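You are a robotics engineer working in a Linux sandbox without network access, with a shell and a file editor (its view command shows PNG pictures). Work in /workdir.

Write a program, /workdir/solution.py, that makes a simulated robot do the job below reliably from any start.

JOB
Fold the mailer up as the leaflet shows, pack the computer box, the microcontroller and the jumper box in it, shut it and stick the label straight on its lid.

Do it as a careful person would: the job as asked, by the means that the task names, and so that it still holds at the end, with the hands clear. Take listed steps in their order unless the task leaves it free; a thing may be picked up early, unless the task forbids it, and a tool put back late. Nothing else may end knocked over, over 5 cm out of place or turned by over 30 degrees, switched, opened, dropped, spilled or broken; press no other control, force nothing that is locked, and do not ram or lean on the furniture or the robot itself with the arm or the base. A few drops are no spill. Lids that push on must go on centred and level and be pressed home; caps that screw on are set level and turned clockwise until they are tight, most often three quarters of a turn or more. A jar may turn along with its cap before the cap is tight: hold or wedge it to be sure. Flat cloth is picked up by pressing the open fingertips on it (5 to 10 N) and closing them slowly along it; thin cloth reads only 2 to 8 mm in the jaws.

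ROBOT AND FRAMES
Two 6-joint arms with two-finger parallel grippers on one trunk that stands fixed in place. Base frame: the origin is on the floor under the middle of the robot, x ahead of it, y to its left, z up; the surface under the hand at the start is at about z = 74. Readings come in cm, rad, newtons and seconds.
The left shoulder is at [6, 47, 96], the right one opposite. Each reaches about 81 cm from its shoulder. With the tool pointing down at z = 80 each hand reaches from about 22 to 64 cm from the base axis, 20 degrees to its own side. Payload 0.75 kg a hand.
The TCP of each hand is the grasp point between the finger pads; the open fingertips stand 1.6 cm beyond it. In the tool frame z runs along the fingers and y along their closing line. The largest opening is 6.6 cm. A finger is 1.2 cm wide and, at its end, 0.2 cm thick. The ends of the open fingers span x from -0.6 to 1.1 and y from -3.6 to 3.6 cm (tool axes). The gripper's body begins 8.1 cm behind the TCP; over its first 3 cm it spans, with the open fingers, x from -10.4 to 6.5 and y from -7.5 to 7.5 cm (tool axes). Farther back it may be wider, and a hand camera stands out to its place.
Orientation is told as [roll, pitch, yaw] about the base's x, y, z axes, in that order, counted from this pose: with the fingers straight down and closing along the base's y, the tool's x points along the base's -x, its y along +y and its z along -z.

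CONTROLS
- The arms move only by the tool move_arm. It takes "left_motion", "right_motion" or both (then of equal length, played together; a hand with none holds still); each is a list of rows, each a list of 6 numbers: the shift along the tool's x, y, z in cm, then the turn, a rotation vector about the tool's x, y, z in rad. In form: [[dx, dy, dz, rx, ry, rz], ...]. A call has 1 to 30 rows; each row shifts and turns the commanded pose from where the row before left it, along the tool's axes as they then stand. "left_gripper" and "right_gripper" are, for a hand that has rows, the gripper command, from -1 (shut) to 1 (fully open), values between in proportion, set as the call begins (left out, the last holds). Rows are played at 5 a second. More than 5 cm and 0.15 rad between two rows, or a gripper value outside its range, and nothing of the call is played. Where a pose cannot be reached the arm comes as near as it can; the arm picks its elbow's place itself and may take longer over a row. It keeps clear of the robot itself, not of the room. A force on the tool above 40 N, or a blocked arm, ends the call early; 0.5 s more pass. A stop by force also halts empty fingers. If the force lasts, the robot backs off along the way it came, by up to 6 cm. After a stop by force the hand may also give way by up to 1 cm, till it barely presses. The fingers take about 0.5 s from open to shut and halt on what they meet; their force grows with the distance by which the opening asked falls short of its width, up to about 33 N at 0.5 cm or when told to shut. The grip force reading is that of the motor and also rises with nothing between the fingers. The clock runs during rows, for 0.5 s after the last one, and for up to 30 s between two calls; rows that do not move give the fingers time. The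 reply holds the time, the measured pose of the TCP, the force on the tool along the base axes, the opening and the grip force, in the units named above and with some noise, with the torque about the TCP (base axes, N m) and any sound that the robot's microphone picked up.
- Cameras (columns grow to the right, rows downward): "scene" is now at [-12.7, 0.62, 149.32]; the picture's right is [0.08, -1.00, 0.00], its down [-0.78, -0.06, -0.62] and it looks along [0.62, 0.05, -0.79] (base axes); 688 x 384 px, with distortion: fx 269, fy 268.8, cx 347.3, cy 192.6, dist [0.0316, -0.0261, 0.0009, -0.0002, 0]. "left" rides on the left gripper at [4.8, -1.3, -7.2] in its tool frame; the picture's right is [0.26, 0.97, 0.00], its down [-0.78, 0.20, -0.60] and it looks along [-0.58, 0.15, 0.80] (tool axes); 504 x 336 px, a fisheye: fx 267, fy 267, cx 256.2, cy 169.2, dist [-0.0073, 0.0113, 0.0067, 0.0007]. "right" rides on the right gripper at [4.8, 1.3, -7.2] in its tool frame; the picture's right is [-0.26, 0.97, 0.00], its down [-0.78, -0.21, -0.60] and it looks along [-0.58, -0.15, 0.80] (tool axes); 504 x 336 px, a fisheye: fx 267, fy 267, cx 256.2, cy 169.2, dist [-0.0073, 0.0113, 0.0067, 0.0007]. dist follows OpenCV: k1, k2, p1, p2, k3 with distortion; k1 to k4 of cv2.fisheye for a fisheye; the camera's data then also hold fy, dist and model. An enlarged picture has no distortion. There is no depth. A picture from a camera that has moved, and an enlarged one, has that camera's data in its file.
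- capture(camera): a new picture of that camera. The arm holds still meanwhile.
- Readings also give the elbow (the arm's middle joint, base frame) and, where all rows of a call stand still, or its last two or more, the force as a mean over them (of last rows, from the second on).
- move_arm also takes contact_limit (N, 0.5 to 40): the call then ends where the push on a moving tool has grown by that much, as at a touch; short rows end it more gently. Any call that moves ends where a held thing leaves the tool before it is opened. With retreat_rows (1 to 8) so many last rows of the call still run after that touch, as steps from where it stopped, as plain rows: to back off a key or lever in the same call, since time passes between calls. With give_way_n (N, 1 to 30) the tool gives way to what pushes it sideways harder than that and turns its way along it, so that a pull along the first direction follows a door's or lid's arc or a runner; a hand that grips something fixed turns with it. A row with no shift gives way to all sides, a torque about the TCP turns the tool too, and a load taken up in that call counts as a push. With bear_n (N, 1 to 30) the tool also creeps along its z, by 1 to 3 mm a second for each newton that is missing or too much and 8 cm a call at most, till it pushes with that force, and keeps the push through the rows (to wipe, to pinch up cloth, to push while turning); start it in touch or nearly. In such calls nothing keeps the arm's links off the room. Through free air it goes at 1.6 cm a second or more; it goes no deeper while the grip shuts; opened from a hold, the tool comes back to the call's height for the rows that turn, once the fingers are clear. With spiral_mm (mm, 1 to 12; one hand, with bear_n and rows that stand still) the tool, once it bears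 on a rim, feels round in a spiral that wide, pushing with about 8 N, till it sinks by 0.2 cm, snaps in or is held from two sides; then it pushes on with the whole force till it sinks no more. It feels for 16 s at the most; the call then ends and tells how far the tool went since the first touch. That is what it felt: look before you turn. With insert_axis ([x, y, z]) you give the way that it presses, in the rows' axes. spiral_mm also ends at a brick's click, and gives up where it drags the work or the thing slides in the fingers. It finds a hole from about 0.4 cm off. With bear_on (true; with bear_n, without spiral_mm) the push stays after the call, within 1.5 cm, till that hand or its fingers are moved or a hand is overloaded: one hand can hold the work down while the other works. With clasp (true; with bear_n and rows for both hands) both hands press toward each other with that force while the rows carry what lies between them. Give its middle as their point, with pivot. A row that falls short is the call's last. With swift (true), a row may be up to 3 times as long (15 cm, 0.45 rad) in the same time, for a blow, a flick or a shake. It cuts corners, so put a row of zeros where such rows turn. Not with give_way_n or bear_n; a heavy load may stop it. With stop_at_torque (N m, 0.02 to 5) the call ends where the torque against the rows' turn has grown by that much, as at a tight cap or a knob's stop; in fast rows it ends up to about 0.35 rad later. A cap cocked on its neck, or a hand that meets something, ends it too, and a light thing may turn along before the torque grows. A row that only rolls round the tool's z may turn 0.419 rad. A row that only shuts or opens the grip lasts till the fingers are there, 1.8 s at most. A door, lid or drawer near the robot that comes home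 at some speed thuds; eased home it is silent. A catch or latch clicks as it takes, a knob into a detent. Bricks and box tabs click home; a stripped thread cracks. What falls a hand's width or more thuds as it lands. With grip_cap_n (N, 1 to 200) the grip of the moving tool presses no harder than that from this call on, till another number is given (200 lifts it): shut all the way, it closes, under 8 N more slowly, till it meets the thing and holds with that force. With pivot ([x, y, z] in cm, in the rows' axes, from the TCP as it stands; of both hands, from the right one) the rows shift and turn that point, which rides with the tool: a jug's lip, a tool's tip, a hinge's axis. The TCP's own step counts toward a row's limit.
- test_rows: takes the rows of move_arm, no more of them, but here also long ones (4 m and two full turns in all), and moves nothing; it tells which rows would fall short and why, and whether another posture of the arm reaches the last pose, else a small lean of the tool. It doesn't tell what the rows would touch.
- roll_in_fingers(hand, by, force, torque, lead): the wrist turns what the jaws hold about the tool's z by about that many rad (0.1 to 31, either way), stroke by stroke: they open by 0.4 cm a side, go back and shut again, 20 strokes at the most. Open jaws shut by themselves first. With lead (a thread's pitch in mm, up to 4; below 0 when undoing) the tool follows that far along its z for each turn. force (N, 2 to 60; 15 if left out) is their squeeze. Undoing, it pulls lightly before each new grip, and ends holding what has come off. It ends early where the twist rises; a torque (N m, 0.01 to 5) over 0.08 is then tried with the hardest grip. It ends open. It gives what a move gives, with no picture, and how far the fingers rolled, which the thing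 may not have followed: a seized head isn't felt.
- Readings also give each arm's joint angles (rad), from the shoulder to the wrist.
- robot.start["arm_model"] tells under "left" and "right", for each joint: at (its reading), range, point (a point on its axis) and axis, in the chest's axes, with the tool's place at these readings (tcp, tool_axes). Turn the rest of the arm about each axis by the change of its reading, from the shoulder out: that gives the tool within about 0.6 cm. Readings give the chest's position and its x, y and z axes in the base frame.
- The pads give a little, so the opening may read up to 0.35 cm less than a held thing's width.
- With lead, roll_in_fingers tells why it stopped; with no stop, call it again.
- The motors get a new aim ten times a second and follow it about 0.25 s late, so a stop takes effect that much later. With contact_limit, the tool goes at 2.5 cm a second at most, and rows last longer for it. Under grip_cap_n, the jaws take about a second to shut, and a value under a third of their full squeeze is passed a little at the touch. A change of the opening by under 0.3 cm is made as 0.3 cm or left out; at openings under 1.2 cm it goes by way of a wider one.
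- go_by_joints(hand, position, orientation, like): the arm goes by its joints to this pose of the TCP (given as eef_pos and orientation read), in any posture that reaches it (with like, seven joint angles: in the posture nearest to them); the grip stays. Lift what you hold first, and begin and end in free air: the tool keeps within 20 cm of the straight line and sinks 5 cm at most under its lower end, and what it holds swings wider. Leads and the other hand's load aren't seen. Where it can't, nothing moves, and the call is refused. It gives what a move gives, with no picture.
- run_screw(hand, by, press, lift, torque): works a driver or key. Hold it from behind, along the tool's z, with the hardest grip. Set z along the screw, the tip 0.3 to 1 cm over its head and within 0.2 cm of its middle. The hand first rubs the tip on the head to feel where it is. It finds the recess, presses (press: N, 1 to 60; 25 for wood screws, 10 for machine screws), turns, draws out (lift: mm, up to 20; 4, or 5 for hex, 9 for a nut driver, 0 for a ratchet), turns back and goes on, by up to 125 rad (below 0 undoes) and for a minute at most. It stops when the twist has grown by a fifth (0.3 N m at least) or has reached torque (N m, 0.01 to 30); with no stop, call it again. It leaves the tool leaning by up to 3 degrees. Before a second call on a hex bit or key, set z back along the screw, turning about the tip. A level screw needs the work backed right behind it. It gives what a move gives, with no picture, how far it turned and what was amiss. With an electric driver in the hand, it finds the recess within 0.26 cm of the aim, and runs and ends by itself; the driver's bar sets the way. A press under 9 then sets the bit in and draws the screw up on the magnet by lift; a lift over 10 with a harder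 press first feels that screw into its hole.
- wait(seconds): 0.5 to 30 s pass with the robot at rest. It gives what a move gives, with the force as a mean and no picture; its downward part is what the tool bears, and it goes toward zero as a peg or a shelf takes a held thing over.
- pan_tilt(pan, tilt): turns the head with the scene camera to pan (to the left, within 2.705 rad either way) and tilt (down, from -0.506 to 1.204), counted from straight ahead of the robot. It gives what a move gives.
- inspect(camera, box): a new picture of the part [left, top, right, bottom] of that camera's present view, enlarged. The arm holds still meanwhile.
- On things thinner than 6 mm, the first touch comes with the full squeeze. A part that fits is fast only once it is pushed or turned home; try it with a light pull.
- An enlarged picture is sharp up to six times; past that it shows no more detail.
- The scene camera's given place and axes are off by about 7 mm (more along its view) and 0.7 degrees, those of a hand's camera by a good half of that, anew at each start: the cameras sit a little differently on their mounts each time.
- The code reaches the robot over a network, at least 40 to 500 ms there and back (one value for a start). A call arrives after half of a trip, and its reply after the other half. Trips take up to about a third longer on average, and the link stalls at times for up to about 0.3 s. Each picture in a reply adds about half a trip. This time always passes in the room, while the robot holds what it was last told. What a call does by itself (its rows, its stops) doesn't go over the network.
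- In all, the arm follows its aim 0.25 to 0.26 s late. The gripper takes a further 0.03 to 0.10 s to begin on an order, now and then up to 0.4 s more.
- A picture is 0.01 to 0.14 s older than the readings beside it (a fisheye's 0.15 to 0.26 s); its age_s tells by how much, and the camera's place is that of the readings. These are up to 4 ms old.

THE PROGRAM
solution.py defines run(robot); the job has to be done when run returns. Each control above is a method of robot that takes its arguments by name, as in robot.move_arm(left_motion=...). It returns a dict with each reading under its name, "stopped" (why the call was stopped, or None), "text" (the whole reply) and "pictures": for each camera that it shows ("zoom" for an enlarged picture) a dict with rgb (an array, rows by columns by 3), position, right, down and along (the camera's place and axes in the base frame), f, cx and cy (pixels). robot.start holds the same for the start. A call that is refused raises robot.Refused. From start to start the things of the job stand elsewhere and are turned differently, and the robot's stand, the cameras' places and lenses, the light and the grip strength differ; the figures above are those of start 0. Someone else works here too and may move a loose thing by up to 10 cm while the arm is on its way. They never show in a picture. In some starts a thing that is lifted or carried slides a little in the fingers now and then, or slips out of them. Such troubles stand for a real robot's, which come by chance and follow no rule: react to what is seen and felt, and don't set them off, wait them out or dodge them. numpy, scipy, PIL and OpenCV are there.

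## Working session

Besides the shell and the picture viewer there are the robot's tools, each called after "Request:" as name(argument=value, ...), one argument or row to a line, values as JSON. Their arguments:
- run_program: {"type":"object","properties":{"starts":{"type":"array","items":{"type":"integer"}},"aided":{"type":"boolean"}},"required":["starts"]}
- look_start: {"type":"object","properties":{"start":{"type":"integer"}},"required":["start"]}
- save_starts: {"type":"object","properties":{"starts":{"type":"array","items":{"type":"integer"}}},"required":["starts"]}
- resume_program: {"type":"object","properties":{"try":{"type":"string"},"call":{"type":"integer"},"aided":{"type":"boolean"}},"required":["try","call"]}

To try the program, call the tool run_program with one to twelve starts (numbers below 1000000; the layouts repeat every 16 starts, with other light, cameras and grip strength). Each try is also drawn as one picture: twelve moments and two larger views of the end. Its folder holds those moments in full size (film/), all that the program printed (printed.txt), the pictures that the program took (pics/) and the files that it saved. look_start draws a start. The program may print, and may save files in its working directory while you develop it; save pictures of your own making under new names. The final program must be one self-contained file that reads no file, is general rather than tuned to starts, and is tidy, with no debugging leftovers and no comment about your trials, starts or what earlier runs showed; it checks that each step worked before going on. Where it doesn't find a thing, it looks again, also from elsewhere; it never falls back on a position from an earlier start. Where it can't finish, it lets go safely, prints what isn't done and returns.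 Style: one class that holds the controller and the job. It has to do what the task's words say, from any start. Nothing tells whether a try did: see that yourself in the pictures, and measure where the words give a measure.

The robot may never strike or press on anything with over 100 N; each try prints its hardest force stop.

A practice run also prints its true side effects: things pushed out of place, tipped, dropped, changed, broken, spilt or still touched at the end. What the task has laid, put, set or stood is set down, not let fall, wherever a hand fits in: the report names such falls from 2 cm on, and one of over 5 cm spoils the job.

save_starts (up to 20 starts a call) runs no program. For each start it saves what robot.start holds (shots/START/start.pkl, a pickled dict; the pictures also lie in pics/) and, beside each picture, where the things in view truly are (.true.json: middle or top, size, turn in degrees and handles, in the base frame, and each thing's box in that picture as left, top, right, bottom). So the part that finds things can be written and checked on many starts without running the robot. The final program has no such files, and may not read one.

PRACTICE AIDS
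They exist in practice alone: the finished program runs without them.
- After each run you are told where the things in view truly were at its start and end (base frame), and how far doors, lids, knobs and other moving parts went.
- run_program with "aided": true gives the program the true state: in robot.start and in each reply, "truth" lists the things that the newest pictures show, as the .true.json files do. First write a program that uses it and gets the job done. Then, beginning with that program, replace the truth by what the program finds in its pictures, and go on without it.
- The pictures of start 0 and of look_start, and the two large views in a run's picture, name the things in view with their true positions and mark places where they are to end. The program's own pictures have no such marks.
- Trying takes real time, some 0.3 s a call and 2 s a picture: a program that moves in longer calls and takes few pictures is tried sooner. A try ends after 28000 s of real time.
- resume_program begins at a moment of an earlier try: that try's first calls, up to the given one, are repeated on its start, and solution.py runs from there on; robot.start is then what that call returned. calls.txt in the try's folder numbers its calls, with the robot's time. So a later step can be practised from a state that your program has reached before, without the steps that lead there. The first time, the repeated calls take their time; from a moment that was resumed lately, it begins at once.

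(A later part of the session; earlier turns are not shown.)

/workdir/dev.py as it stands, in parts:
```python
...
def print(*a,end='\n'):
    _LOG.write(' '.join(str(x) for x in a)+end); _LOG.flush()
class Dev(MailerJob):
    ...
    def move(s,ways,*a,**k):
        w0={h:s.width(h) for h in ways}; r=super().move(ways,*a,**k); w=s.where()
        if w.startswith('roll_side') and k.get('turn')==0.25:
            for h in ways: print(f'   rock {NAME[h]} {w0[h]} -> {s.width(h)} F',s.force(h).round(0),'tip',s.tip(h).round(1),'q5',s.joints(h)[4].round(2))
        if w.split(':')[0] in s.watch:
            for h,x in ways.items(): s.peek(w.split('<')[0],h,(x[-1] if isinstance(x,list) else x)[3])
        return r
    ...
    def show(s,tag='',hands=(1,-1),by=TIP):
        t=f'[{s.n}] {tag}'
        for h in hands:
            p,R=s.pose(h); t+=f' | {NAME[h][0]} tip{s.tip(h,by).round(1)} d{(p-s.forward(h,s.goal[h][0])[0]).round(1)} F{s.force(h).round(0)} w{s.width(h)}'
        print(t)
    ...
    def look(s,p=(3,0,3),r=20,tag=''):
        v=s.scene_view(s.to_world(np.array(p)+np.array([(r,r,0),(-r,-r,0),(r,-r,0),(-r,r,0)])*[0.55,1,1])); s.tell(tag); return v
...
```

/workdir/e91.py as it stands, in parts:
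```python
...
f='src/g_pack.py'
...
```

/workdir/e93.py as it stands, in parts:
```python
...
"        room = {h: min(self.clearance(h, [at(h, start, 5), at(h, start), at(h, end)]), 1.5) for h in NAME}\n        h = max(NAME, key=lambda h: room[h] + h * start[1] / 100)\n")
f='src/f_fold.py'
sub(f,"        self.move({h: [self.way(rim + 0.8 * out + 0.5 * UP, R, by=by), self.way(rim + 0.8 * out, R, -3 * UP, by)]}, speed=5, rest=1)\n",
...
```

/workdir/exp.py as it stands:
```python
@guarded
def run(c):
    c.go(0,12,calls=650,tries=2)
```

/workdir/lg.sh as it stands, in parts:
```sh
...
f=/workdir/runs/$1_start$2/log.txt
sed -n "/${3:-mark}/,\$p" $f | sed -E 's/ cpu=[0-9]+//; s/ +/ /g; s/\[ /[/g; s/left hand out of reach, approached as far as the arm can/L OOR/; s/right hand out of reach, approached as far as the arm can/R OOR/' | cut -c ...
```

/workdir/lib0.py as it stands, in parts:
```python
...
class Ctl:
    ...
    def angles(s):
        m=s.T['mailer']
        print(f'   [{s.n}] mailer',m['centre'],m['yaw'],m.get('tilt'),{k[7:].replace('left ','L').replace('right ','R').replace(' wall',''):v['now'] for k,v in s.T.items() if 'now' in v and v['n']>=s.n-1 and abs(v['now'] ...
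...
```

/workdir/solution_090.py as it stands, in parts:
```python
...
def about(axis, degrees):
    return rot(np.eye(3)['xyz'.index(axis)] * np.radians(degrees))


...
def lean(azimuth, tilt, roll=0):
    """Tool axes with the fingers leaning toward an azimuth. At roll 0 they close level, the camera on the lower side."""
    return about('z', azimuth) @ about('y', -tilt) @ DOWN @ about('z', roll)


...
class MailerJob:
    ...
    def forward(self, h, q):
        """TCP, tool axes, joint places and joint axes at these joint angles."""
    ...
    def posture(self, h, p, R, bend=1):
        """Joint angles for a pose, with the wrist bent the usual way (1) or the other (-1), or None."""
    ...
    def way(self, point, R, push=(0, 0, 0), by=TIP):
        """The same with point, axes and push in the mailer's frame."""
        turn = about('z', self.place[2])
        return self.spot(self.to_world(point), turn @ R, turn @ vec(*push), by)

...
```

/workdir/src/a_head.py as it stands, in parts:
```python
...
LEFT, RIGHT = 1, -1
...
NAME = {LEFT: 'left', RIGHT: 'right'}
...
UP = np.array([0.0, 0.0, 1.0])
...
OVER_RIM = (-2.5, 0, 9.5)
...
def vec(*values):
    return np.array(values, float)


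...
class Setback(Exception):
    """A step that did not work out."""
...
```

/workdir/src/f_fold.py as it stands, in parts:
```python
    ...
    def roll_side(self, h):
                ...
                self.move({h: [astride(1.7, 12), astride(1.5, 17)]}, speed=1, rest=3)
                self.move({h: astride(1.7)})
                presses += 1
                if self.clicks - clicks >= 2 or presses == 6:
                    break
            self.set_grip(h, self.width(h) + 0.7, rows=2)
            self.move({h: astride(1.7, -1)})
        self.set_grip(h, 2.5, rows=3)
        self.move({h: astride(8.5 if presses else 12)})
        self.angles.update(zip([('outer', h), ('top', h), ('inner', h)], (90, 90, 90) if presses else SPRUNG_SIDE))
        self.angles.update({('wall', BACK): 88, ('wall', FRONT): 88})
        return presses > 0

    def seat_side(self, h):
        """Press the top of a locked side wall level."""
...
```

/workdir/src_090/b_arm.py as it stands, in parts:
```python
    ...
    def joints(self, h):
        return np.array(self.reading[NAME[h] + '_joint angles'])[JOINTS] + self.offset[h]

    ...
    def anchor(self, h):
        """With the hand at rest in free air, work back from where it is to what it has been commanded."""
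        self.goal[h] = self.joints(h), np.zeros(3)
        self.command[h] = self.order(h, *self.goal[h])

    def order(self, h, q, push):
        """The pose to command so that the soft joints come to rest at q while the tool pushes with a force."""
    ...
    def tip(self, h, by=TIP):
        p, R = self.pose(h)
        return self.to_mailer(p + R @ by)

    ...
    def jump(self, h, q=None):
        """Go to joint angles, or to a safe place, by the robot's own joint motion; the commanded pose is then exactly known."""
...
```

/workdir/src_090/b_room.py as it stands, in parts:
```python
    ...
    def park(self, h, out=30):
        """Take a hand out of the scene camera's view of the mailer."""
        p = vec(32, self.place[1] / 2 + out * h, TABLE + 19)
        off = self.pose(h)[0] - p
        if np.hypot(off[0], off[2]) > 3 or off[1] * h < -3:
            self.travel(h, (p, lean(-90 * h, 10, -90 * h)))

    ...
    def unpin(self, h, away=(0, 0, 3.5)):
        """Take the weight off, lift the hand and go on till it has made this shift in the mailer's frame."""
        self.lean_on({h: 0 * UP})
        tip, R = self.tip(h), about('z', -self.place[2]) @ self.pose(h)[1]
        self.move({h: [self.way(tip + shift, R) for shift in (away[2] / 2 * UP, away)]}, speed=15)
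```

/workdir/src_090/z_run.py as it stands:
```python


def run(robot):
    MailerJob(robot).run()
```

View /workdir/tmp/b.png

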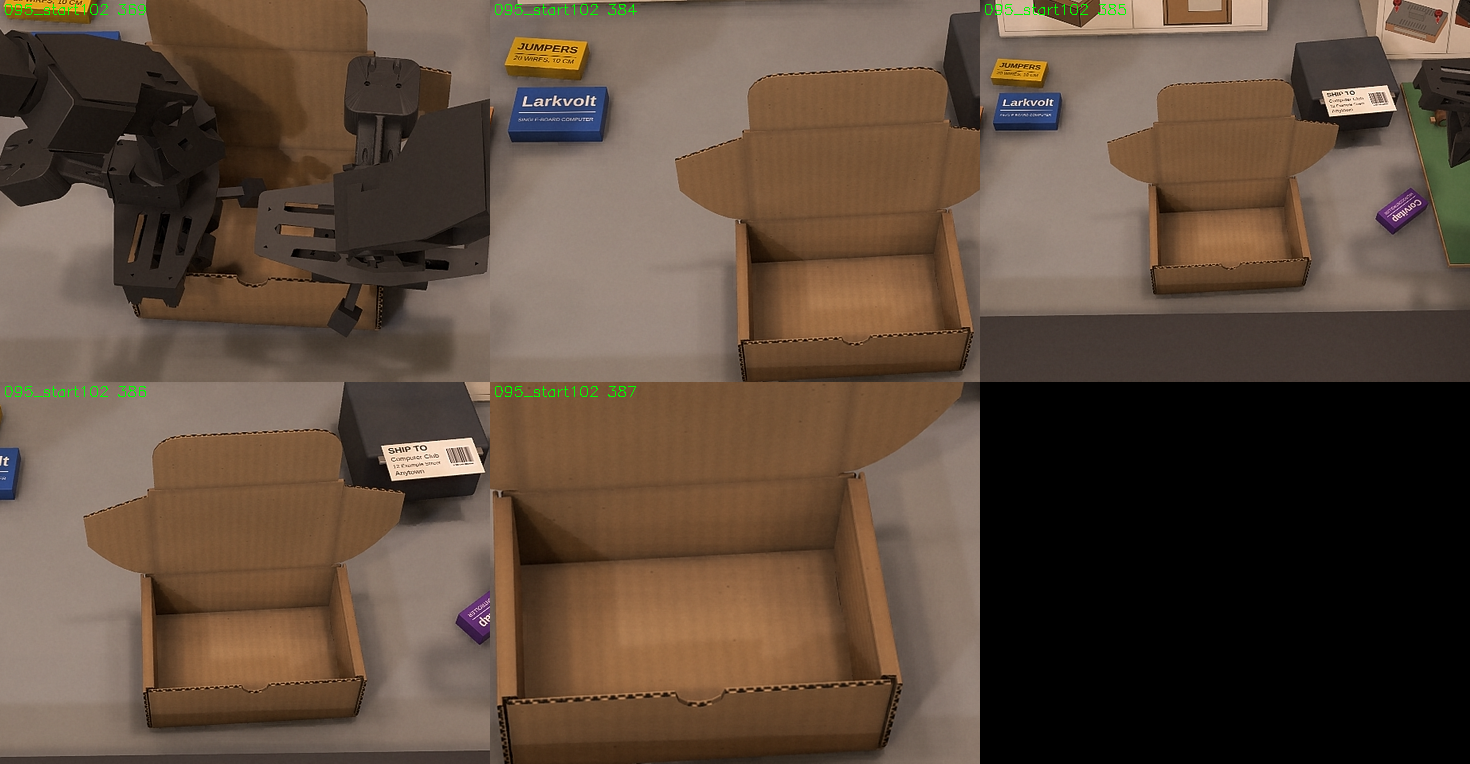

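```bash
cd /workdir && grep -H "out of reach" runs/08[0189]_*/log.txt runs/095_*/log.txt | sed -E 's/runs\///; s/\/log.txt: +NOTE//; s/hand out of reach, approached as far as the arm can//' | cut -c1-150; sed -n 44,57p runs/088_start62/log.txt | cut -c1-260; sed -n '294,306p' runs/088_start62/calls.txt | tr '\n' ';'; sed -n '408,424p' runs/090_start102/calls.txt | tr '\n' ';'
```

```text
080_start20 132 travel:518<raise_wall:1126 ["left : row 11 (row 11: the arm can't take that pose from this posture; short by 1.0 cm and 0.052 rad)"]
080_start20 146 travel:518<raise_wall:1126 ["left : row 11 (row 11: the arm can't take that pose from this posture; short by 0.9 cm and 0.052 rad)"]
080_start26 115 travel:518<raise_wall:1126 ["left : row 11 (row 11: the arm can't take that pose from this posture; short by 0.8 cm and 0.035 rad)"]
080_start26 286 travel:518<park:538 ["left : row 12 (row 12: the arm can't take that pose from this posture; short by 0.5 cm and 0.052 rad)"]
080_start31 128 travel:518<raise_wall:1126 ["left : row 11 (row 11: the arm can't take that pose from this posture; short by 2.2 cm and 0.105 rad)"]
080_start31 180 travel:518<raise_wall:1126 ["left : row 11 (row 11: the arm can't take that pose from this posture; short by 0.9 cm and 0.052 rad)"]
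081_start25 539 travel:526<park:545 ["right : row 4 (row 4: the arm can't take that pose from thi"] (array([ 1.4, -0.3, -1.6]), array([ 0.85,  0.16,  
081_start28 128 travel:526<park:545 ["left : row 11 (row 11: the arm can't take that pose from th"] (array([ 4.5, -3.3, -3. ]), array([ 0.48,  0.31,  
081_start28 444 tow_mailer:1064<settle:1080 ["right : row 3 (row 3: the arm would meet the robot's body; "] (array([-0.6,  0.7,  2.6]), array([ 1.27, 
081_start28 445 tow_mailer:1065<settle:1080 ["right : row 1 (row 1: the arm would meet the robot's body; "] (array([-0.5,  0.1,  0.9]), array([ 1.27, 
081_start34 470 carry:1354<pack:1660 ["right : row 1 (row 1: the arm would meet the robot's body; "] (array([-2.2, -7.3,  1.9]), array([ 1.23,  1.02, 
081_start38 324 travel:526<park:545 ["left : row 13 (row 13: the arm can't take that pose from th"] (array([ 3.3, -4.8, -1. ]), array([ 0.76,  0.01,  
081_start42 167 travel:526<raise_wall:1135 ["left : row 11 (row 11: the arm can't take that pose from th"] (array([-3.1,  1.1,  1.7]), array([ 0.31,  
081_start45 425 carry:1353<pack:1660 ["right : row 8 (row 8: the arm would meet the robot's body; "] (array([-1. , -3.3,  1.4]), array([ 1.22,  1.01, 
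088_start51 371 glide:367<roll_side:1279 ["right : row 1 (row 1: the arm can't take that pose from thi"] (array([-1.3, -4.3,  2.8]), array([ 1.01,  0.
088_start52 469 travel:530<park:549 ['right : row 4 (row 4: the arm is stretched; short by 1.1 cm'] (array([ 1.4,  2.5, -0.4]), array([ 1.19,  1.01,  
089_start67 546 travel:537<peel_label:1564 ["right : row 11 (row 11: the arm can't take that pose from t"] (array([-3.8, -1.3,  1.7]), array([ 0.17,  
089_start73 126 travel:537<park:557 ["left : row 15 (row 15: the arm can't take that pose from th"] (array([ 6.4, -0.9, -1.6]), array([ 0.19,  0.15,  
089_start77 264 travel:537<park:557 ["left : row 12 (row 12: the arm can't take that pose from th"] (array([ 0.2,  1.5, -1.3]), array([ 0.61, -0.19,  
089_start77 379 travel:537<park:557 ["right : row 15 (row 15: the arm can't take that pose from t"] (array([ 3. ,  4.5, -1.5]), array([ 0.88,  0.16,  
089_start78 449 pin:569<hold_goods:1436 ["right : row 3 (row 3: the arm would meet the robot's body; "] (array([ 0.1,  0.3, 16.9]), array([ 1.2 ,  1.1
089_start78 483 pin:569<hold_wall:1441 ["right : row 2 (row 2: the arm would meet the robot's body; "] (array([-2.9, -6.3,  9.1]), array([0.93, 0.72, 
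089_start94 306 travel:537<park:557 ["left : row 11 (row 11: the arm can't take that pose from th"] (array([-0.1,  1.2, -0.7]), array([ 0.52, -0.24,  
089_start94 506 pin:569<hold_goods:1436 ["right : row 3 (row 3: the arm would meet the robot's body; "] (array([-1.9, -2. , 21.4]), array([ 1.2 ,  1.0
089_start94 540 pin:569<hold_wall:1441 ["right : row 2 (row 2: the arm would meet the robot's body; "] (array([ 1.3, -0.4,  8.1]), array([0.91, 0.72, 
095_start102 366 roll_side:1328<lock_side:1780 ['right : row 4 (row 4: the arm would meet the other arm; sho'] (array([ 1. , -0.3, -4.6]), array([ 1.1
095_start102 368 roll_side:1335<lock_side:1780 ['right : row 1 (row 1: the arm would meet the other arm; sho'] (array([ 0.4,  0.4, -2.8]), array([ 1.1
095_start102 370 seat_side:1345<lock_side:1782 ['right : row 1 (row 1: the arm would meet the other arm; sho'] (array([1.2, 2.1, 0.1]), array([ 1.19, 
095_start102 371 seat_side:1346<lock_side:1782 ['right : row 1 (row 1: the arm would meet the other arm; sho'] (array([1.9, 0.4, 0.6]), array([ 1.19, 
095_start102 372 seat_side:1347<lock_side:1782 ['right : row 1 (row 1: the arm would meet the other arm; sho'] (array([0.3, 1. , 0.4]), array([ 1.19, 
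095_start104 129 travel:541<raise_wall:1173 ["left : row 11 (row 11: the arm can't take that pose from th"] (array([-3.7,  2. ,  2.2]), array([ 0.52, 
095_start7 358 travel:541<park:561 ["right : row 19 (row 19: the arm can't take that pose from t"] (array([ 3.2,  4.4, -1.4]), array([ 0.89,  0.04,  1
  [223-228] fold_ear 1 -1        M [33.3, 12.3] -6.0  {'Lfront ear': 94, 'front': 77}
  [234] locate [33.2 12.3 -6.2] err [-0.1  0.  -0.2] share 0.80 earBL:88/87 earFL:92/94
== mark 234 stand_side (1,) cpu=21 t=491.8
  [235] locate [33.2 12.3 -6.2] err [-0.1 -0.  -0.2] share 0.80 outL:0/0 innL:1/0
  [239-248] raise_side 1        M [33.3, 12.3] -6.0  {'Linner': 22, 'Louter': 44}
  [254] locate [33.4 12.4 -6.5] err [-0.1 -0.1 -0.5] share 0.82 outL:41/43 innL:17/22
== mark 254 lock_side (1,) cpu=23 t=536.4
  [255] locate [33.4 12.4 -6.5] err [-0.1 -0.1 -0.5] share 0.81 
  [259-263] right_wall 1 -1 99        M [33.5, 12.5] -6.0  {'Lfront ear': 93, 'front': 88}
  [264-268] right_wall 1 1 99        M [33.3, 12.6] -5.0  {'back': 85, 'Llid wing': 11}
  [271] locate [33.2 12.6 -5.4] err [-0.1 -0.  -0.4] share 0.71 walB:88/85 earBR:0/-7 earFR:0/-10 winR:0/-11
   NOTE 291 set_grip:371<roll_side:1281 ['heard: click, click']
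  [271-296] roll_side 1        M [33.4, 12.5] -5.0  {'Linner': 99, 'Lwall top': 80, 'Lback ear': 90, 'Louter': 90, 'Lfront ear': 90}
  [297-300] seat_side 1 
294 615.9 s move_arm;295 617.6 s move_arm;296 619.0 s move_arm;297 619.3 s inspect;298 620.8 s move_arm;299 623.2 s move_arm;300 624.8 s move_arm;301 632.9 s move_arm;302 634.5 s move_arm;303 636.1 s move_arm;304 640.8 s move_arm;305 641.0 s inspect;306 641.6 s inspect;408 755.0 s move_arm;409 755.8 s move_arm;410 757.1 s move_arm;411 757.9 s move_arm;412 759.2 s move_arm;413 760.0 s move_arm;414 760.9 s move_arm;415 764.9 s move_arm;416 767.1 s go_by_joints;417 769.8 s move_arm;418 771.2 s go_by_joints;419 774.1 s move_arm;420 778.3 s move_arm;421 779.3 s move_arm;422 780.6 s move_arm;423 782.0 s move_arm;424 785.3 s move_arm;
```

```bash
cd /workdir && cat build.py; grep -rn "def start" *.py | head -3; python3 - <<'E'
import pickle,glob,sys,numpy as np
sys.path.insert(0,'/workdir')
import importlib.util
spec=importlib.util.spec_from_file_location('m','solution_090.py'); m=importlib.util.module_from_spec(spec); spec.loader.exec_module(m)
out=[]
for d in sorted(glob.glob('runs/095_*')+glob.glob('runs/089_*')+glob.glob('runs/088_*')):
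    fs=sorted(glob.glob(d+'/state_*.pkl'),key=lambda f:int(f.split('_')[-1][:-4]))
    st=pickle.load(open(fs[min(8,len(fs)-1)],'rb')); c=m.MailerJob.__new__(m.MailerJob); c.__dict__.update(st)
    r=[]
    for h in (1,-1):
        wa=c.way((-1,8.5*h,1.7),m.lean(-90*h,0,-90*h)@m.about('y',-25)); wb=c.way((-2,-(5.8 if h==1 else 4.7)*h,0.3),m.lean(90*h,8 if h==1 else 0,180))
        qa=c.posture(h,*wa[:2],-1); qb=c.posture(-h,*wb[:2])
        if qa is None or qb is None: r.append(None); continue
        def pt(hh,q,v): p,R,_,_=c.forward(hh,q); return p+R@v
        ea=pt(h,qa-c.offset[h],[0,0,-9])-pt(h,qa,[0,0,-9]); eb=pt(-h,qb-c.offset[-h],[5,0,-8])-pt(-h,qb,[5,0,-8])
        r.append(((ea-eb)*[1,-h,1]).round(1))
    print(d[5:],r)
E
```

```text
import sys,glob,base64,zlib
src=''.join(open(f).read() for f in sorted(glob.glob('src/[a-y]_*.py')))
if sys.argv[1:2]==['final']:
    open('solution.py','w').write(src+open('src/z_run.py').read()); sys.exit()
sts=[]
for t,n in zip(sys.argv[1::2],sys.argv[2::2]):
    import pickle
    n,_,m=n.partition(':'); st=pickle.load(open(f'runs/{t}/state_{n}.pkl','rb')); st['x']['tag']=f'{t} {m or n}'; st['x']['stale']=bool(m)
    if m: st['n']=int(m); st['reading']['time_s']=[float(l.split()[1]) for l in open(f'runs/{t}/calls.txt') if l.split()[0]==m][0]
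    b=base64.b64encode(zlib.compress(pickle.dumps(st))).decode()
    sts.append(f'pickle.loads(__import__("zlib").decompress(__import__("base64").b64decode("{b}")))')
s=src+open('dev.py').read()+'\nSTATES=['+','.join(sts)+''']
def start(robot):
    if not STATES: return Dev(robot)
    key=lambda s: abs(s['reading']['time_s']-robot.start['time_s'])+0.01*np.abs(np.array(s['reading']['left_eef_pos'])-robot.start['left_eef_pos']).sum()
    c=Dev(robot,min(STATES,key=key))
    if c.x['stale']:
        for h in NAME: c.jump(h,c.joints(h))
    return c
'''+open('exp.py').read()
compile(s,'solution.py','exec'); open('solution.py','w').write(s)
build.py:13:def start(robot):
solution.py:2010:def start(robot):
088_start48 [array([ 0.5, -0.6,  0.3]), array([ 0.4,  0.4, -0.1])]
088_start50 [array([ 0. , -0.5,  0.2]), array([ 0.2,  0.5, -0.1])]
088_start51 [array([2.3, 0.1, 0.4]), array([-2. , -0.7,  0.1])]
088_start52 [array([-0.3, -0.8,  0.2]), array([ 0.1, -0.4, -0.4])]
088_start54 [array([-0.3,  0.2,  0.5]), array([1.6, 0.6, 0.4])]
088_start55 [array([ 0.3, -0.4,  0.1]), array([ 0.2,  0.1, -0.2])]
088_start56 [array([-1. , -0.4,  0.2]), array([ 0.8,  0.7, -0.4])]
088_start58 [array([-0.4,  0.2,  0.1]), array([0.5, 0.4, 0.2])]
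088_start59 [array([ 0.8, -0.3,  0.1]), array([-0.6, -0.6, -0.1])]
088_start60 [array([1.1, 0.7, 0.5]), array([-1.2,  0.4, -0. ])]
088_start61 [array([ 0.8, -0.2,  0.1]), array([-0.4, -0.2, -0.1])]
088_start62 [None, None]
089_start64 [array([ 0.4, -0.4,  0.1]), array([ 0.5,  0.5, -0. ])]
089_start65 [array([-0.7, -0.1, -0.3]), array([ 0. , -0.2,  0.2])]
089_start67 [array([2.2, 0.2, 0.4]), array([-1.9, -0.5,  0.1])]
089_start69 [array([ 0.4, -0.2, -0.4]), array([-1. , -0.6,  0.1])]
089_start72 [array([-1.2, -0.6,  0.2]), array([ 1. ,  0.5, -0.4])]
089_start73 [array([0.4, 0.3, 0.2]), array([-0.2,  0.1,  0.1])]
089_start75 [array([ 0.8, -0.3,  0.1]), array([-0.6, -0.5, -0.2])]
089_start77 [array([ 0.5, -0.1,  0.1]), array([-0.2, -0.2, -0. ])]
089_start78 [array([ 1.7, -0. , -0.3]), array([-2.3, -0.3,  0.1])]
089_start79 [array([-0.6, -0.5,  0.4]), array([ 0.9,  0.4, -0.3])]
089_start88 [array([-1.2, -0.3,  0.1]), array([ 1. ,  0.7, -0.3])]
089_start94 [array([ 1.6, -0. , -0.2]), array([-2.1, -0.2, -0.1])]
095_start102 [array([-0.3,  0.1,  0.6]), array([1.5, 0.6, 0.2])]
095_start104 [array([-1. , -0.5,  0.4]), array([ 0.8,  0.6, -0.5])]
095_start106 [array([-0.3,  0.3,  0.2]), array([0.4, 0.5, 0.1])]
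095_start107 [array([ 0.8, -0.2,  0. ]), array([-0.6, -0.5, -0.1])]
095_start4 [array([-0.2, -0.8,  0.1]), array([ 0.1, -0.5, -0.3])]
095_start6 [array([-0.2,  0.1,  0.5]), array([1.3, 0.6, 0.4])]
095_start62 [array([ 1.5, -0. , -0.3]), array([-2.1, -0.2,  0.1])]
095_start65 [array([-0.7,  0. , -0.3]), array([ 0.1, -0.1,  0.3])]
095_start7 [array([ 0.3, -0.4,  0.2]), array([ 0.1,  0.2, -0.3])]
095_start77 [array([ 0.5, -0.2,  0.1]), array([-0.2, -0.3, -0.1])]
095_start78 [array([ 1.7, -0.1, -0.2]), array([-2.3, -0.2, -0.1])]
095_start8 [array([-1.1, -0.3,  0.2]), array([ 0.9,  0.7, -0.3])]
```

```bash
cd /workdir && python3 - <<'E'
p='src/f_fold.py'; s=open(p).read()
def sub(a,b):
    global s
    assert s.count(a)==1,a
    s=s.replace(a,b)
sub('''        self.move({h: astride(8.5 if presses else 12)})
''','')
sub('''        return presses > 0
''','''        for tilt in (0, 8, 16):  # leaning outward gets it past the other hand where the robot finds the two too close
            if self.move({h: [astride(z, 0, tilt) for z in (self.tip(h)[2], 8.5 if presses else 12)]}):
                return presses > 0
        raise Setback('the hand did not come off the side')
''')
open(p,'w').write(s)
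p='build.py'; s=open(p).read()
s=s.replace("    if c.x['stale']:\n        for h in NAME: c.jump(h,c.joints(h))\n","    if c.x['stale'] and not globals().get('STAY'):\n        for h in NAME: c.jump(h,c.joints(h))\n")
open(p,'w').write(s)
E
cat > exp.py <<'E'
STAY=True
@guarded
def run(c):
    h=RIGHT; c.place=vec(34.3,5.5,-5.5); c.watch=('seat_side',)
    c.anchor(RIGHT); c.goal[LEFT]=c.joints(LEFT),-14*UP; c.command[LEFT]=c.order(LEFT,*c.goal[LEFT]); c.show('start')
    def astride(z, force=0, tilt=0):
        return c.way((-1, 8.5 * h, z), lean(-90 * h, tilt, -90 * h) @ about('y', -25), -force * UP, vec(0.35, 0, 1.5))
    c.angles.update({('outer', h): 90, ('top', h): 90, ('inner', h): 90})
    for tilt in (0, 8, 16):
        ok=c.move({h: [astride(z, 0, tilt) for z in (c.tip(h)[2], 8.5)]}); c.show(f'lift {tilt} {ok}'); c.look()
        if ok: break
    c.seat_side(h); c.park(h); c.look(); c.unpin(-h, OVER_RIM); c.look()
E
python3 build.py 095_start102 340:367; sed -n '/def roll_side/,/def seat_side/p' src/f_fold.py | tail -32
```

```text
        self.move({h: at(90, 50, 45, force=13, inward=1)}, speed=1.5, rest=1)
        self.move({h: crest(6.3, 19)}, speed=1.5, rest=3)
        self.call('wait', seconds=5)
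        self.move({h: crest(7.3, 0)}, speed=4)
        widths = [4.8, 5.0, 5.0, 4.5, 3.7]
        ways = [at(90, 55, 48, 3, 0, 35, -12, 4.8, 0.3, 2), at(90, 62, 55, 3.7, 3, 29, -15, 5.0, 0, 2),
                at(90, 72, 60, 4.6, 3, 21, -21, 5.0, 0, 2), at(90, 80, 66, 5.3, 3, 11, -25, 4.5, 0, 2), astride(1.7, -1)]
        for q, way, width in zip(self.past_straight_wrist(h, ways), ways, widths):
            self.glide(h, q, way[2], grip={h: width}, grip_cap_n=12)
        for _ in range(10):
            self.set_grip(h, 0, 12)
            self.set_grip(h, 0, rows=3)
            for _ in range(3):
                if 1.15 <= self.width(h) < 3:
                    self.move({h: [astride(1.7, -1, tilt) for tilt in (8, 8, 0)]}, turn=0.25, rest=2)
            if self.width(h) < 1.15:
                self.move({h: [astride(1.7, 12), astride(1.5, 17)]}, speed=1, rest=3)
                self.move({h: astride(1.7)})
                presses += 1
                if self.clicks - clicks >= 2 or presses == 6:
                    break
            self.set_grip(h, self.width(h) + 0.7, rows=2)
            self.move({h: astride(1.7, -1)})
        self.set_grip(h, 2.5, rows=3)
        self.angles.update(zip([('outer', h), ('top', h), ('inner', h)], (90, 90, 90) if presses else SPRUNG_SIDE))
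        self.angles.update({('wall', BACK): 88, ('wall', FRONT): 88})
        for tilt in (0, 8, 16):  # leaning outward gets it past the other hand where the robot finds the two too close
            if self.move({h: [astride(z, 0, tilt) for z in (self.tip(h)[2], 8.5 if presses else 12)]}):
                return presses > 0
        raise Setback('the hand did not come off the side')

    def seat_side(self, h):
```

Request:
resume_program(
  try="095_start102",
  call=367,
  aided=true,
)

```text
start 102: the program ran to its end; ended at 725 s after 17 calls; force stops 0; side effects: none; picture: runs/096_start102/film.png
truly, at the start (base frame, cm): mailer middle [35.8, 6.2, 74.1], turned -102.0 degrees; computer box middle [48.6, 22.7, 74.8], turned -92.0 degrees; mailer inside top [36.2, 6.1, 74.3], turned -102.0 degrees; microcontroller middle [36.8, -19.7, 74.8], turned 127.0 degrees; jumper box middle [58.8, 24.8, 74.8], turned -96.0 degrees; label middle [48.1, -22.2, 81.6], turned -84.0 degrees; mailer right wall top middle [32.5, -8.9, 74.1], turned to 0.0 degrees (shut 90.0, open 0.0); mailer right inner wall middle [31.8, -12.3, 74.1], turned to 0.0 degrees (shut 90.0, open 0.0); mailer right outer wall middle [33.3, -5.5, 74.1], turned to -0.0 degrees (shut 90.0, open 0.0); mailer right back ear middle [41.9, -6.4, 74.1], turned to 0.0 degrees (shut 90.0, open 0.0); mailer right front ear middle [25.0, -2.7, 74.1], turned to -0.0 degrees (shut 90.0, open 0.0); mailer back wall middle [44.4, 4.3, 74.1], turned to -0.0 degrees (shut 90.0, open 0.0); mailer right lid wing middle [50.8, -7.3, 74.1], turned to 0.0 degrees (shut 90.0, open 0.0); mailer front wall middle [27.2, 8.1, 74.1], turned to 0.0 degrees (shut 90.0, open 0.0); mailer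 left outer wall middle [38.3, 17.9, 74.1], turned to -0.0 degrees (shut 90.0, open 0.0); mailer left wall top middle [39.1, 21.3, 74.1], turned to 0.0 degrees (shut 90.0, open 0.0)
truly, at the end (base frame, cm): mailer middle [33.6, 5.2, 74.1], turned -94.0 degrees; computer box middle [52.9, 22.9, 74.8], turned -91.0 degrees; mailer inside top [34.0, 5.2, 74.3], turned -94.0 degrees; microcontroller middle [35.3, -26.8, 74.8], turned 127.0 degrees; jumper box middle [60.5, 25.1, 74.8], turned -96.0 degrees; label middle [48.1, -22.2, 81.6], turned -84.0 degrees; mailer left wall top middle [34.2, 13.7, 80.5], turned to 87.7 degrees (shut 90.0, open 0.0); mailer left front ear middle [31.1, 13.9, 77.1], turned to 89.5 degrees (shut 90.0, open 0.0); mailer front wall middle [28.0, 5.6, 77.3], turned to 90.6 degrees (shut 90.0, open 0.0); mailer left inner wall middle [34.2, 13.3, 77.4], turned to 91.7 degrees (shut 90.0, open 0.0); mailer left outer wall middle [34.3, 14.0, 77.3], turned to 89.6 degrees (shut 90.0, open 0.0); mailer left lid wing middle [39.9, 14.8, 86.0], turned to 3.3 degrees (shut 90.0, open 0.0); mailer lid middle [39.3, 4.8, 85.9], turned to 0.4 degrees (shut 90.0, open 0.0); mailer left back ear middle [37.4, 13.4, 77.2], turned to 89.5 degrees (shut 90.0, open 0.0); mailer back wall middle [39.3, 4.8, 77.3], turned to 89.4 degrees (shut 90.0, open 0.0); mailer tuck flap middle [39.4, 4.8, 94.2], turned to -0.0 degrees (shut 90.0, open 0.0)
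truly, parts that move: mailer right wall top turns from 90 (shut) to 0 (open) degrees: 0 at the start, -0.2 to 99.8 on the way, 84.5 at the end; mailer right inner wall turns from 90 (shut) to 0 (open) degrees: 0 at the start, -0.1 to 102.5 on the way, 94.8 at the end; mailer right outer wall turns from 90 (shut) to 0 (open) degrees: -0 at the start, -0.2 to 90.5 on the way, 89.6 at the end; mailer right back ear turns from 90 (shut) to 0 (open) degrees: 0 at the start, -19.7 to 150.9 on the way, 89.5 at the end; mailer right front ear turns from 90 (shut) to 0 (open) degrees: -0 at the start, -22.4 to 158 on the way, 89.5 at the end; mailer back wall turns from 90 (shut) to 0 (open) degrees: -0 at the start, -0 to 108.6 on the way, 89.4 at the end; mailer right lid wing turns from 90 (shut) to 0 (open) degrees: 0 at the start, -11.6 to 0.1 on the way, -7 at the end; mailer front wall turns from 90 (shut) to 0 (open) degrees: 0 at the start, 0 to 108.2 on the way, 90.6 at the end
```

```bash
cd /workdir; d=$(ls -dt runs/* | head -1); cut -c1-300 $d/log.txt
```

```text
[367] start | l tip[-2.   5.   0.2] d[0. 0. 0.] F[-2.  2. 14.] w0.0 | r tip[-0.7 -8.5  2.3] d[0. 0. 0.] F[ 1.  1. -3.] w2.46
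   NOTE 368  ['right hand out of reach, approached as far as the arm can: row 2 (row 2: the arm would meet the other arm; sho'] (array([-1. ,  0.4, -3.2]), array([ 1.2 ,  0.73,  1.48,  2.59, -0.88, -1.5 ]), array([31.71, -2.48, 78.29]))
[368] lift 0 False | l tip[-2.   5.   0.2] d[0. 0. 0.] F[-2.  3. 14.] w0.0 | r tip[-1.4 -8.2  2.7] d[0. 0. 0.] F[-1.  0. -3.] w2.46
       M [33.6, 5.2] -4.0  {'Rwall top': 81, 'Rinner': 99, 'Router': 90, 'Rfront ear': 90}
[370] lift 8 True | l tip[-2.   5.   0.2] d[0. 0. 0.] F[-2.  2. 14.] w0.0 | r tip[-0.9 -8.3  8.4] d[-0.   0.2 -0. ] F[-1. -0. -3.] w2.46
       M [33.6, 5.2] -4.0  {}
   w[373] seat_side:1347 r tip -1.1 -8.0 8.5 d -0.1 0.1 -0.0 F -2 -5 2 w0.0 | 90 81 98 | M 0.3 -0.2 1.4
   w[375] seat_side:1348 r tip -1.3 -8.0 6.0 d -0.3 0.2 -0.8 F 2 4 13 w0.0 | 90 84 95 | M 0.3 -0.2 1.4
   w[377] seat_side:1349 r tip -1.4 -8.1 9.2 d -0.4 0.1 0.2 F 1 3 -2 w0.0 | 90 84 95 | M 0.3 -0.2 1.4
  [371-377] seat_side -1 
   NOTE 378 travel:541<park:561 ["right hand out of reach, approached as far as the arm can: row 18 (row 18: the arm can't take that pose from t"] (array([ 3.5,  5.6, -0.2]), array([ 0.85, -0.05,  2.03,  0.51, -0.11,  0.3 ]), array([ 40.59,  -9.49, 108.05]))
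       M [33.6, 5.2] -4.0  {'Rinner': 95}
       M [33.6, 5.2] -4.0  {}
```

```bash
cd /workdir && python3 build.py && timeout 300 python3 t24.py 6 14 2>&1 | cut -c1-200 | tail -12; python3 build.py final && python3 -m py_compile solution.py && (python3 -m pyflakes solution.py 2>/dev/null; awk 'length>130' solution.py | wc -l) && cp solution.py solution_097.py && rm -rf src_097 && cp -r src src_097 && diff solution.py solution_090.py | grep -c '^[<>]'; tail -5 solution.py
```

```text
   reach: park computer box [ 43.2  32.3 -84. ] -> [ 51.2  34.3 -84. ]
   fold_ear:1237<turn_ears_in:1754 h-1 [('label', 0.3)]
   fold_ear:1238<turn_ears_in:1754 h-1 [('label', 0.1), ('feeder', 0.5)]
   fold_ear:1240<turn_ears_in:1754 h-1 [('label', 0.2), ('feeder', 0.9)]
   fold_ear:1238<turn_ears_in:1754 h-1 [('label', 0.2), ('feeder', 0.4)]
   fold_ear:1240<turn_ears_in:1754 h-1 [('label', -0.3), ('feeder', 0.4)]
   raise_side:1256<stand_side:1766 h-1 [('label', 0.5)]
   roll_side:1312<lock_side:1782 h-1 [('label', 0.2), ('feeder', 0.9)]
   roll_side:1314<lock_side:1782 h-1 [('label', 0.5)]
   fold_wing:1548<turn_wing_in:1813 h-1 [('label', 0.3)]
   fold_wing:1550<turn_wing_in:1813 h-1 [('label', 0.5)]
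   reach: hold_wall option 1
0
32
        print('The job is done.' if self.label_is_on() else 'Not done: the label does not show straight on the lid.')


def run(robot):
    MailerJob(robot).run()
```

Request:
run_program(
  starts=[108,109,110,111,112,113,114,115,116,117,118,119],
)

```text
start 108: the program ran to its end; ended at 1081 s after 502 calls; force stops 1, the hardest at 40 N; side effects: display frame leaflet was pushed out of place; picture: runs/097_start108/film.png
truly, at the start (base frame, cm): mailer middle [30.0, -12.3, 74.1], turned -88.0 degrees; computer box middle [44.0, 10.6, 74.8], turned -100.0 degrees; mailer inside top [30.4, -12.3, 74.3], turned -88.0 degrees; microcontroller middle [32.5, -36.2, 74.8], turned -4.0 degrees; jumper box middle [57.4, 8.4, 74.8], turned -175.0 degrees; label middle [43.5, -33.3, 81.6], turned -87.0 degrees; label feeder middle [49.6, -32.9, 77.7], turned -87.0 degrees; mailer left wall top middle [29.3, 3.2, 74.1], turned to 0.0 degrees (shut 90.0, open 0.0); mailer left back ear middle [38.2, -0.9, 74.1], turned to 0.0 degrees (shut 90.0, open 0.0); scorched cell middle [47.0, -45.0, 75.9], turned -90.0 degrees; mailer left inner wall middle [29.2, 6.6, 74.1], turned to 0.0 degrees (shut 90.0, open 0.0); mailer left outer wall middle [29.5, -0.3, 74.1], turned to -0.0 degrees (shut 90.0, open 0.0); red thumb nut middle [37.5, -52.8, 79.3], turned -90.0 degrees; cell middle [47.0, -50.0, 75.9], turned -90.0 degrees; mailer left lid wing middle [47.0, -1.5, 74.1], turned to 0.0 degrees (shut 90.0, open 0.0); mailer left front ear middle [20.9, -1.7, 74.1], turned to -0.0 degrees (shut 90.0, open 0.0)
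truly, at the end (base frame, cm): mailer middle [32.7, -1.3, 74.1], turned -93.0 degrees; label middle [32.2, -3.2, 80.4], turned -93.0 degrees; white frame sheet middle [33.5, 27.0, 75.4], turned -92.0 degrees; brass thumb nut middle [28.5, 39.2, 75.4], turned 90.0 degrees; sheet rest middle [39.0, 27.0, 74.6], turned -90.0 degrees; brown spacer sheet middle [44.5, 27.0, 75.4], turned -91.0 degrees; brass thumb nut middle [28.5, 43.4, 75.4], turned 90.0 degrees; label feeder middle [49.6, -32.9, 77.7], turned -87.0 degrees; mailer right wall top middle [32.3, -9.8, 80.5], turned to 85.8 degrees (shut 90.0, open 0.0); peg strip middle [28.5, 45.5, 74.7], turned -90.0 degrees; brass thumb nut middle [28.5, 47.6, 75.4], turned 90.0 degrees; oak back plate middle [38.8, 45.5, 75.6], turned -90.0 degrees; mailer right outer wall middle [32.2, -10.2, 77.3], turned to 89.6 degrees (shut 90.0, open 0.0); mailer left wall top middle [33.2, 7.2, 80.4], turned to 91.2 degrees (shut 90.0, open 0.0); mailer right inner wall middle [32.3, -9.5, 77.4], turned to 93.5 degrees (shut 90.0, open 0.0); mailer right front ear middle [29.1, -9.7, 77.2], turned to 89.5 degrees (shut 90.0, open 0.0)
truly, parts that move: mailer left wall top turns from 90 (shut) to 0 (open) degrees: 0 at the start, -0.2 to 99.1 on the way, 91.2 at the end; mailer left back ear turns from 90 (shut) to 0 (open) degrees: 0 at the start, -26.6 to 148.9 on the way, 89.5 at the end; mailer left inner wall turns from 90 (shut) to 0 (open) degrees: 0 at the start, 0 to 100.4 on the way, 88.1 at the end; mailer left outer wall turns from 90 (shut) to 0 (open) degrees: -0 at the start, -0 to 92.5 on the way, 89.6 at the end; mailer left lid wing turns from 90 (shut) to 0 (open) degrees: 0 at the start, 0 to 159.9 on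 the way, 95.1 at the end; mailer left front ear turns from 90 (shut) to 0 (open) degrees: -0 at the start, -26.6 to 163.7 on the way, 89.5 at the end; mailer right inner wall turns from 90 (shut) to 0 (open) degrees: 0 at the start, 0 to 101.2 on the way, 93.5 at the end; mailer right wall top turns from 90 (shut) to 0 (open) degrees: 0 at the start, -0.4 to 99.2 on the way, 85.8 at the end
The job is done.

start 109: the program ran to its end; ended at 1114 s after 521 calls; force stops 0; side effects: none; picture: runs/097_start109/film.png
truly, at the start (base frame, cm): mailer middle [34.6, 10.3, 74.1], turned -112.0 degrees; computer box middle [51.7, 25.7, 74.8], turned -92.0 degrees; mailer inside top [34.9, 10.1, 74.3], turned -112.0 degrees; microcontroller middle [38.6, -13.5, 74.8], turned 17.0 degrees; jumper box middle [60.6, 31.6, 74.8], turned -67.0 degrees; label middle [48.6, -16.9, 81.6], turned -90.0 degrees; mailer right back ear middle [38.4, -3.2, 74.1], turned to 0.0 degrees (shut 90.0, open 0.0); mailer right outer wall middle [30.0, -0.8, 74.1], turned to -0.0 degrees (shut 90.0, open 0.0); mailer right wall top middle [28.7, -4.1, 74.1], turned to 0.0 degrees (shut 90.0, open 0.0); mailer right inner wall middle [27.4, -7.2, 74.1], turned to 0.0 degrees (shut 90.0, open 0.0); mailer right lid wing middle [46.9, -5.6, 74.1], turned to 0.0 degrees (shut 90.0, open 0.0); mailer back wall middle [42.7, 6.9, 74.1], turned to -0.0 degrees (shut 90.0, open 0.0); mailer right front ear middle [22.4, 3.4, 74.1], turned to -0.0 degrees (shut 90.0, open 0.0); mailer lid middle [50.7, 3.7, 74.1], turned to -0.0 degrees (shut 90.0, open 0.0); mailer front wall middle [26.4, 13.6, 74.1], turned to 0.0 degrees (shut 90.0, open 0.0); white frame sheet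 middle [38.5, 42.0, 75.4], turned -92.0 degrees
truly, at the end (base frame, cm): mailer middle [34.3, 10.1, 74.1], turned -96.0 degrees; label middle [34.3, 8.7, 80.4], turned -97.0 degrees; white frame sheet middle [38.5, 42.0, 75.4], turned -92.0 degrees; mailer left wall top middle [35.2, 18.6, 80.5], turned to 86.9 degrees (shut 90.0, open 0.0); red thumb nut middle [42.5, -37.8, 79.3], turned -90.0 degrees; mailer left front ear middle [32.1, 18.9, 77.2], turned to 89.5 degrees (shut 90.0, open 0.0); mailer left outer wall middle [35.3, 18.9, 77.3], turned to 89.6 degrees (shut 90.0, open 0.0); sheet rest middle [44.0, 42.0, 74.6], turned -90.0 degrees; mailer left inner wall middle [35.2, 18.2, 77.4], turned to 92.4 degrees (shut 90.0, open 0.0); mailer left lid wing middle [35.2, 17.6, 77.9], turned to 93.2 degrees (shut 90.0, open 0.0); brass thumb nut middle [33.5, 54.2, 75.4], turned 90.0 degrees; brown spacer sheet middle [49.5, 42.0, 75.4], turned -91.0 degrees; battery case lid middle [42.5, -44.0, 79.7], turned -90.0 degrees; scorched cell middle [52.0, -30.0, 75.9], turned -90.0 degrees; battery case middle [42.5, -44.0, 77.2], turned -90.0 degrees; cell middle [52.0, -35.0, 75.9], turned -90.0 degrees
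truly, parts that move: mailer right back ear turns from 90 (shut) to 0 (open) degrees: 0 at the start, -17.9 to 149.8 on the way, 89.5 at the end; mailer right outer wall turns from 90 (shut) to 0 (open) degrees: -0 at the start, -0.9 to 90.6 on the way, 89.6 at the end; mailer right wall top turns from 90 (shut) to 0 (open) degrees: 0 at the start, -0.5 to 100.1 on the way, 89.5 at the end; mailer right inner wall turns from 90 (shut) to 0 (open) degrees: 0 at the start, -0.3 to 110.2 on the way, 89.8 at the end; mailer right lid wing turns from 90 (shut) to 0 (open) degrees: 0 at the start, -9.6 to 165.1 on the way, 98.5 at the end; mailer back wall turns from 90 (shut) to 0 (open) degrees: -0 at the start, -0 to 107.4 on the way, 90.9 at the end; mailer right front ear turns from 90 (shut) to 0 (open) degrees: -0 at the start, -23.2 to 159.2 on the way, 89.5 at the end; mailer lid turns from 90 (shut) to 0 (open) degrees: -0 at the start, -8.4 to 91.5 on the way, 91.5 at the end
The job is done.

start 110: the program ran to its end; ended at 1351 s after 537 calls; force stops 0; side effects: none; picture: runs/097_start110/film.png
truly, at the start (base frame, cm): mailer middle [29.8, 13.1, 74.1], turned -86.0 degrees; computer box middle [43.2, 32.3, 74.8], turned -84.0 degrees; mailer inside top [30.2, 13.1, 74.3], turned -86.0 degrees; microcontroller middle [25.3, -14.7, 74.8], turned 156.0 degrees; jumper box middle [59.2, 36.2, 74.8], turned 134.0 degrees; label middle [41.2, -11.2, 81.6], turned -90.0 degrees; mailer right wall top middle [30.9, -2.4, 74.1], turned to 0.0 degrees (shut 90.0, open 0.0); mailer right inner wall middle [31.1, -5.8, 74.1], turned to 0.0 degrees (shut 90.0, open 0.0); mailer right outer wall middle [30.7, 1.1, 74.1], turned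 to -0.0 degrees (shut 90.0, open 0.0); mailer right back ear middle [39.2, 2.7, 74.1], turned to 0.0 degrees (shut 90.0, open 0.0); label feeder middle [47.3, -11.2, 77.7], turned -90.0 degrees; brown spacer sheet middle [44.5, 47.0, 75.4], turned -91.0 degrees; mailer right front ear middle [22.0, 1.5, 74.1], turned to -0.0 degrees (shut 90.0, open 0.0); mailer right lid wing middle [48.0, 4.3, 74.1], turned to 0.0 degrees (shut 90.0, open 0.0); mailer left lid wing middle [46.6, 24.3, 74.1], turned to 0.0 degrees (shut 90.0, open 0.0); sheet rest middle [39.0, 47.0, 74.6], turned -90.0 degrees
truly, at the end (base frame, cm): mailer middle [32.6, 12.1, 74.1], turned -96.0 degrees; label middle [32.4, 10.1, 80.4], turned -97.0 degrees; red thumb nut middle [37.5, -32.8, 79.3], turned -90.0 degrees; mailer left wall top middle [33.5, 20.6, 80.4], turned to 91.5 degrees (shut 90.0, open 0.0); white frame sheet middle [33.5, 47.0, 75.4], turned -92.0 degrees; battery case lid middle [37.5, -39.0, 79.7], turned -90.0 degrees; mailer left outer wall middle [33.6, 20.9, 77.3], turned to 89.6 degrees (shut 90.0, open 0.0); mailer left front ear middle [30.4, 20.9, 77.2], turned to 89.5 degrees (shut 90.0, open 0.0); mailer left inner wall middle [33.5, 20.2, 77.3], turned to 87.8 degrees (shut 90.0, open 0.0); mailer left lid wing middle [33.5, 19.5, 77.9], turned to 95.2 degrees (shut 90.0, open 0.0); sheet rest middle [39.0, 47.0, 74.6], turned -90.0 degrees; scorched cell middle [47.0, -25.0, 75.9], turned -90.0 degrees; battery case middle [37.5, -39.0, 77.2], turned -90.0 degrees; cell middle [47.0, -30.0, 75.9], turned -90.0 degrees; brown spacer sheet middle [44.5, 47.0, 75.4], turned -91.0 degrees; green kit board middle [37.5, -39.0, 74.8], turned -90.0 degrees
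truly, parts that move: mailer right wall top turns from 90 (shut) to 0 (open) degrees: 0 at the start, -0.1 to 99.3 on the way, 86.8 at the end; mailer right inner wall turns from 90 (shut) to 0 (open) degrees: 0 at the start, -0.1 to 105.7 on the way, 92.6 at the end; mailer right outer wall turns from 90 (shut) to 0 (open) degrees: -0 at the start, -0 to 90.8 on the way, 89.6 at the end; mailer right back ear turns from 90 (shut) to 0 (open) degrees: 0 at the start, -17.9 to 157.6 on the way, 89.7 at the end; mailer right front ear turns from 90 (shut) to 0 (open) degrees: -0 at the start, -22.8 to 163.8 on the way, 89.9 at the end; mailer right lid wing turns from 90 (shut) to 0 (open) degrees: 0 at the start, -10.3 to 166 on the way, 99.1 at the end; mailer left lid wing turns from 90 (shut) to 0 (open) degrees: 0 at the start, 0 to 159.8 on the way, 95.2 at the end; mailer left wall top turns from 90 (shut) to 0 (open) degrees: 0 at the start, -0.8 to 98.7 on the way, 91.5 at the end
The job is done.

start 111: the program ran to its end; ended at 1226 s after 515 calls; force stops 0; side effects: none; picture: runs/097_start111/film.png
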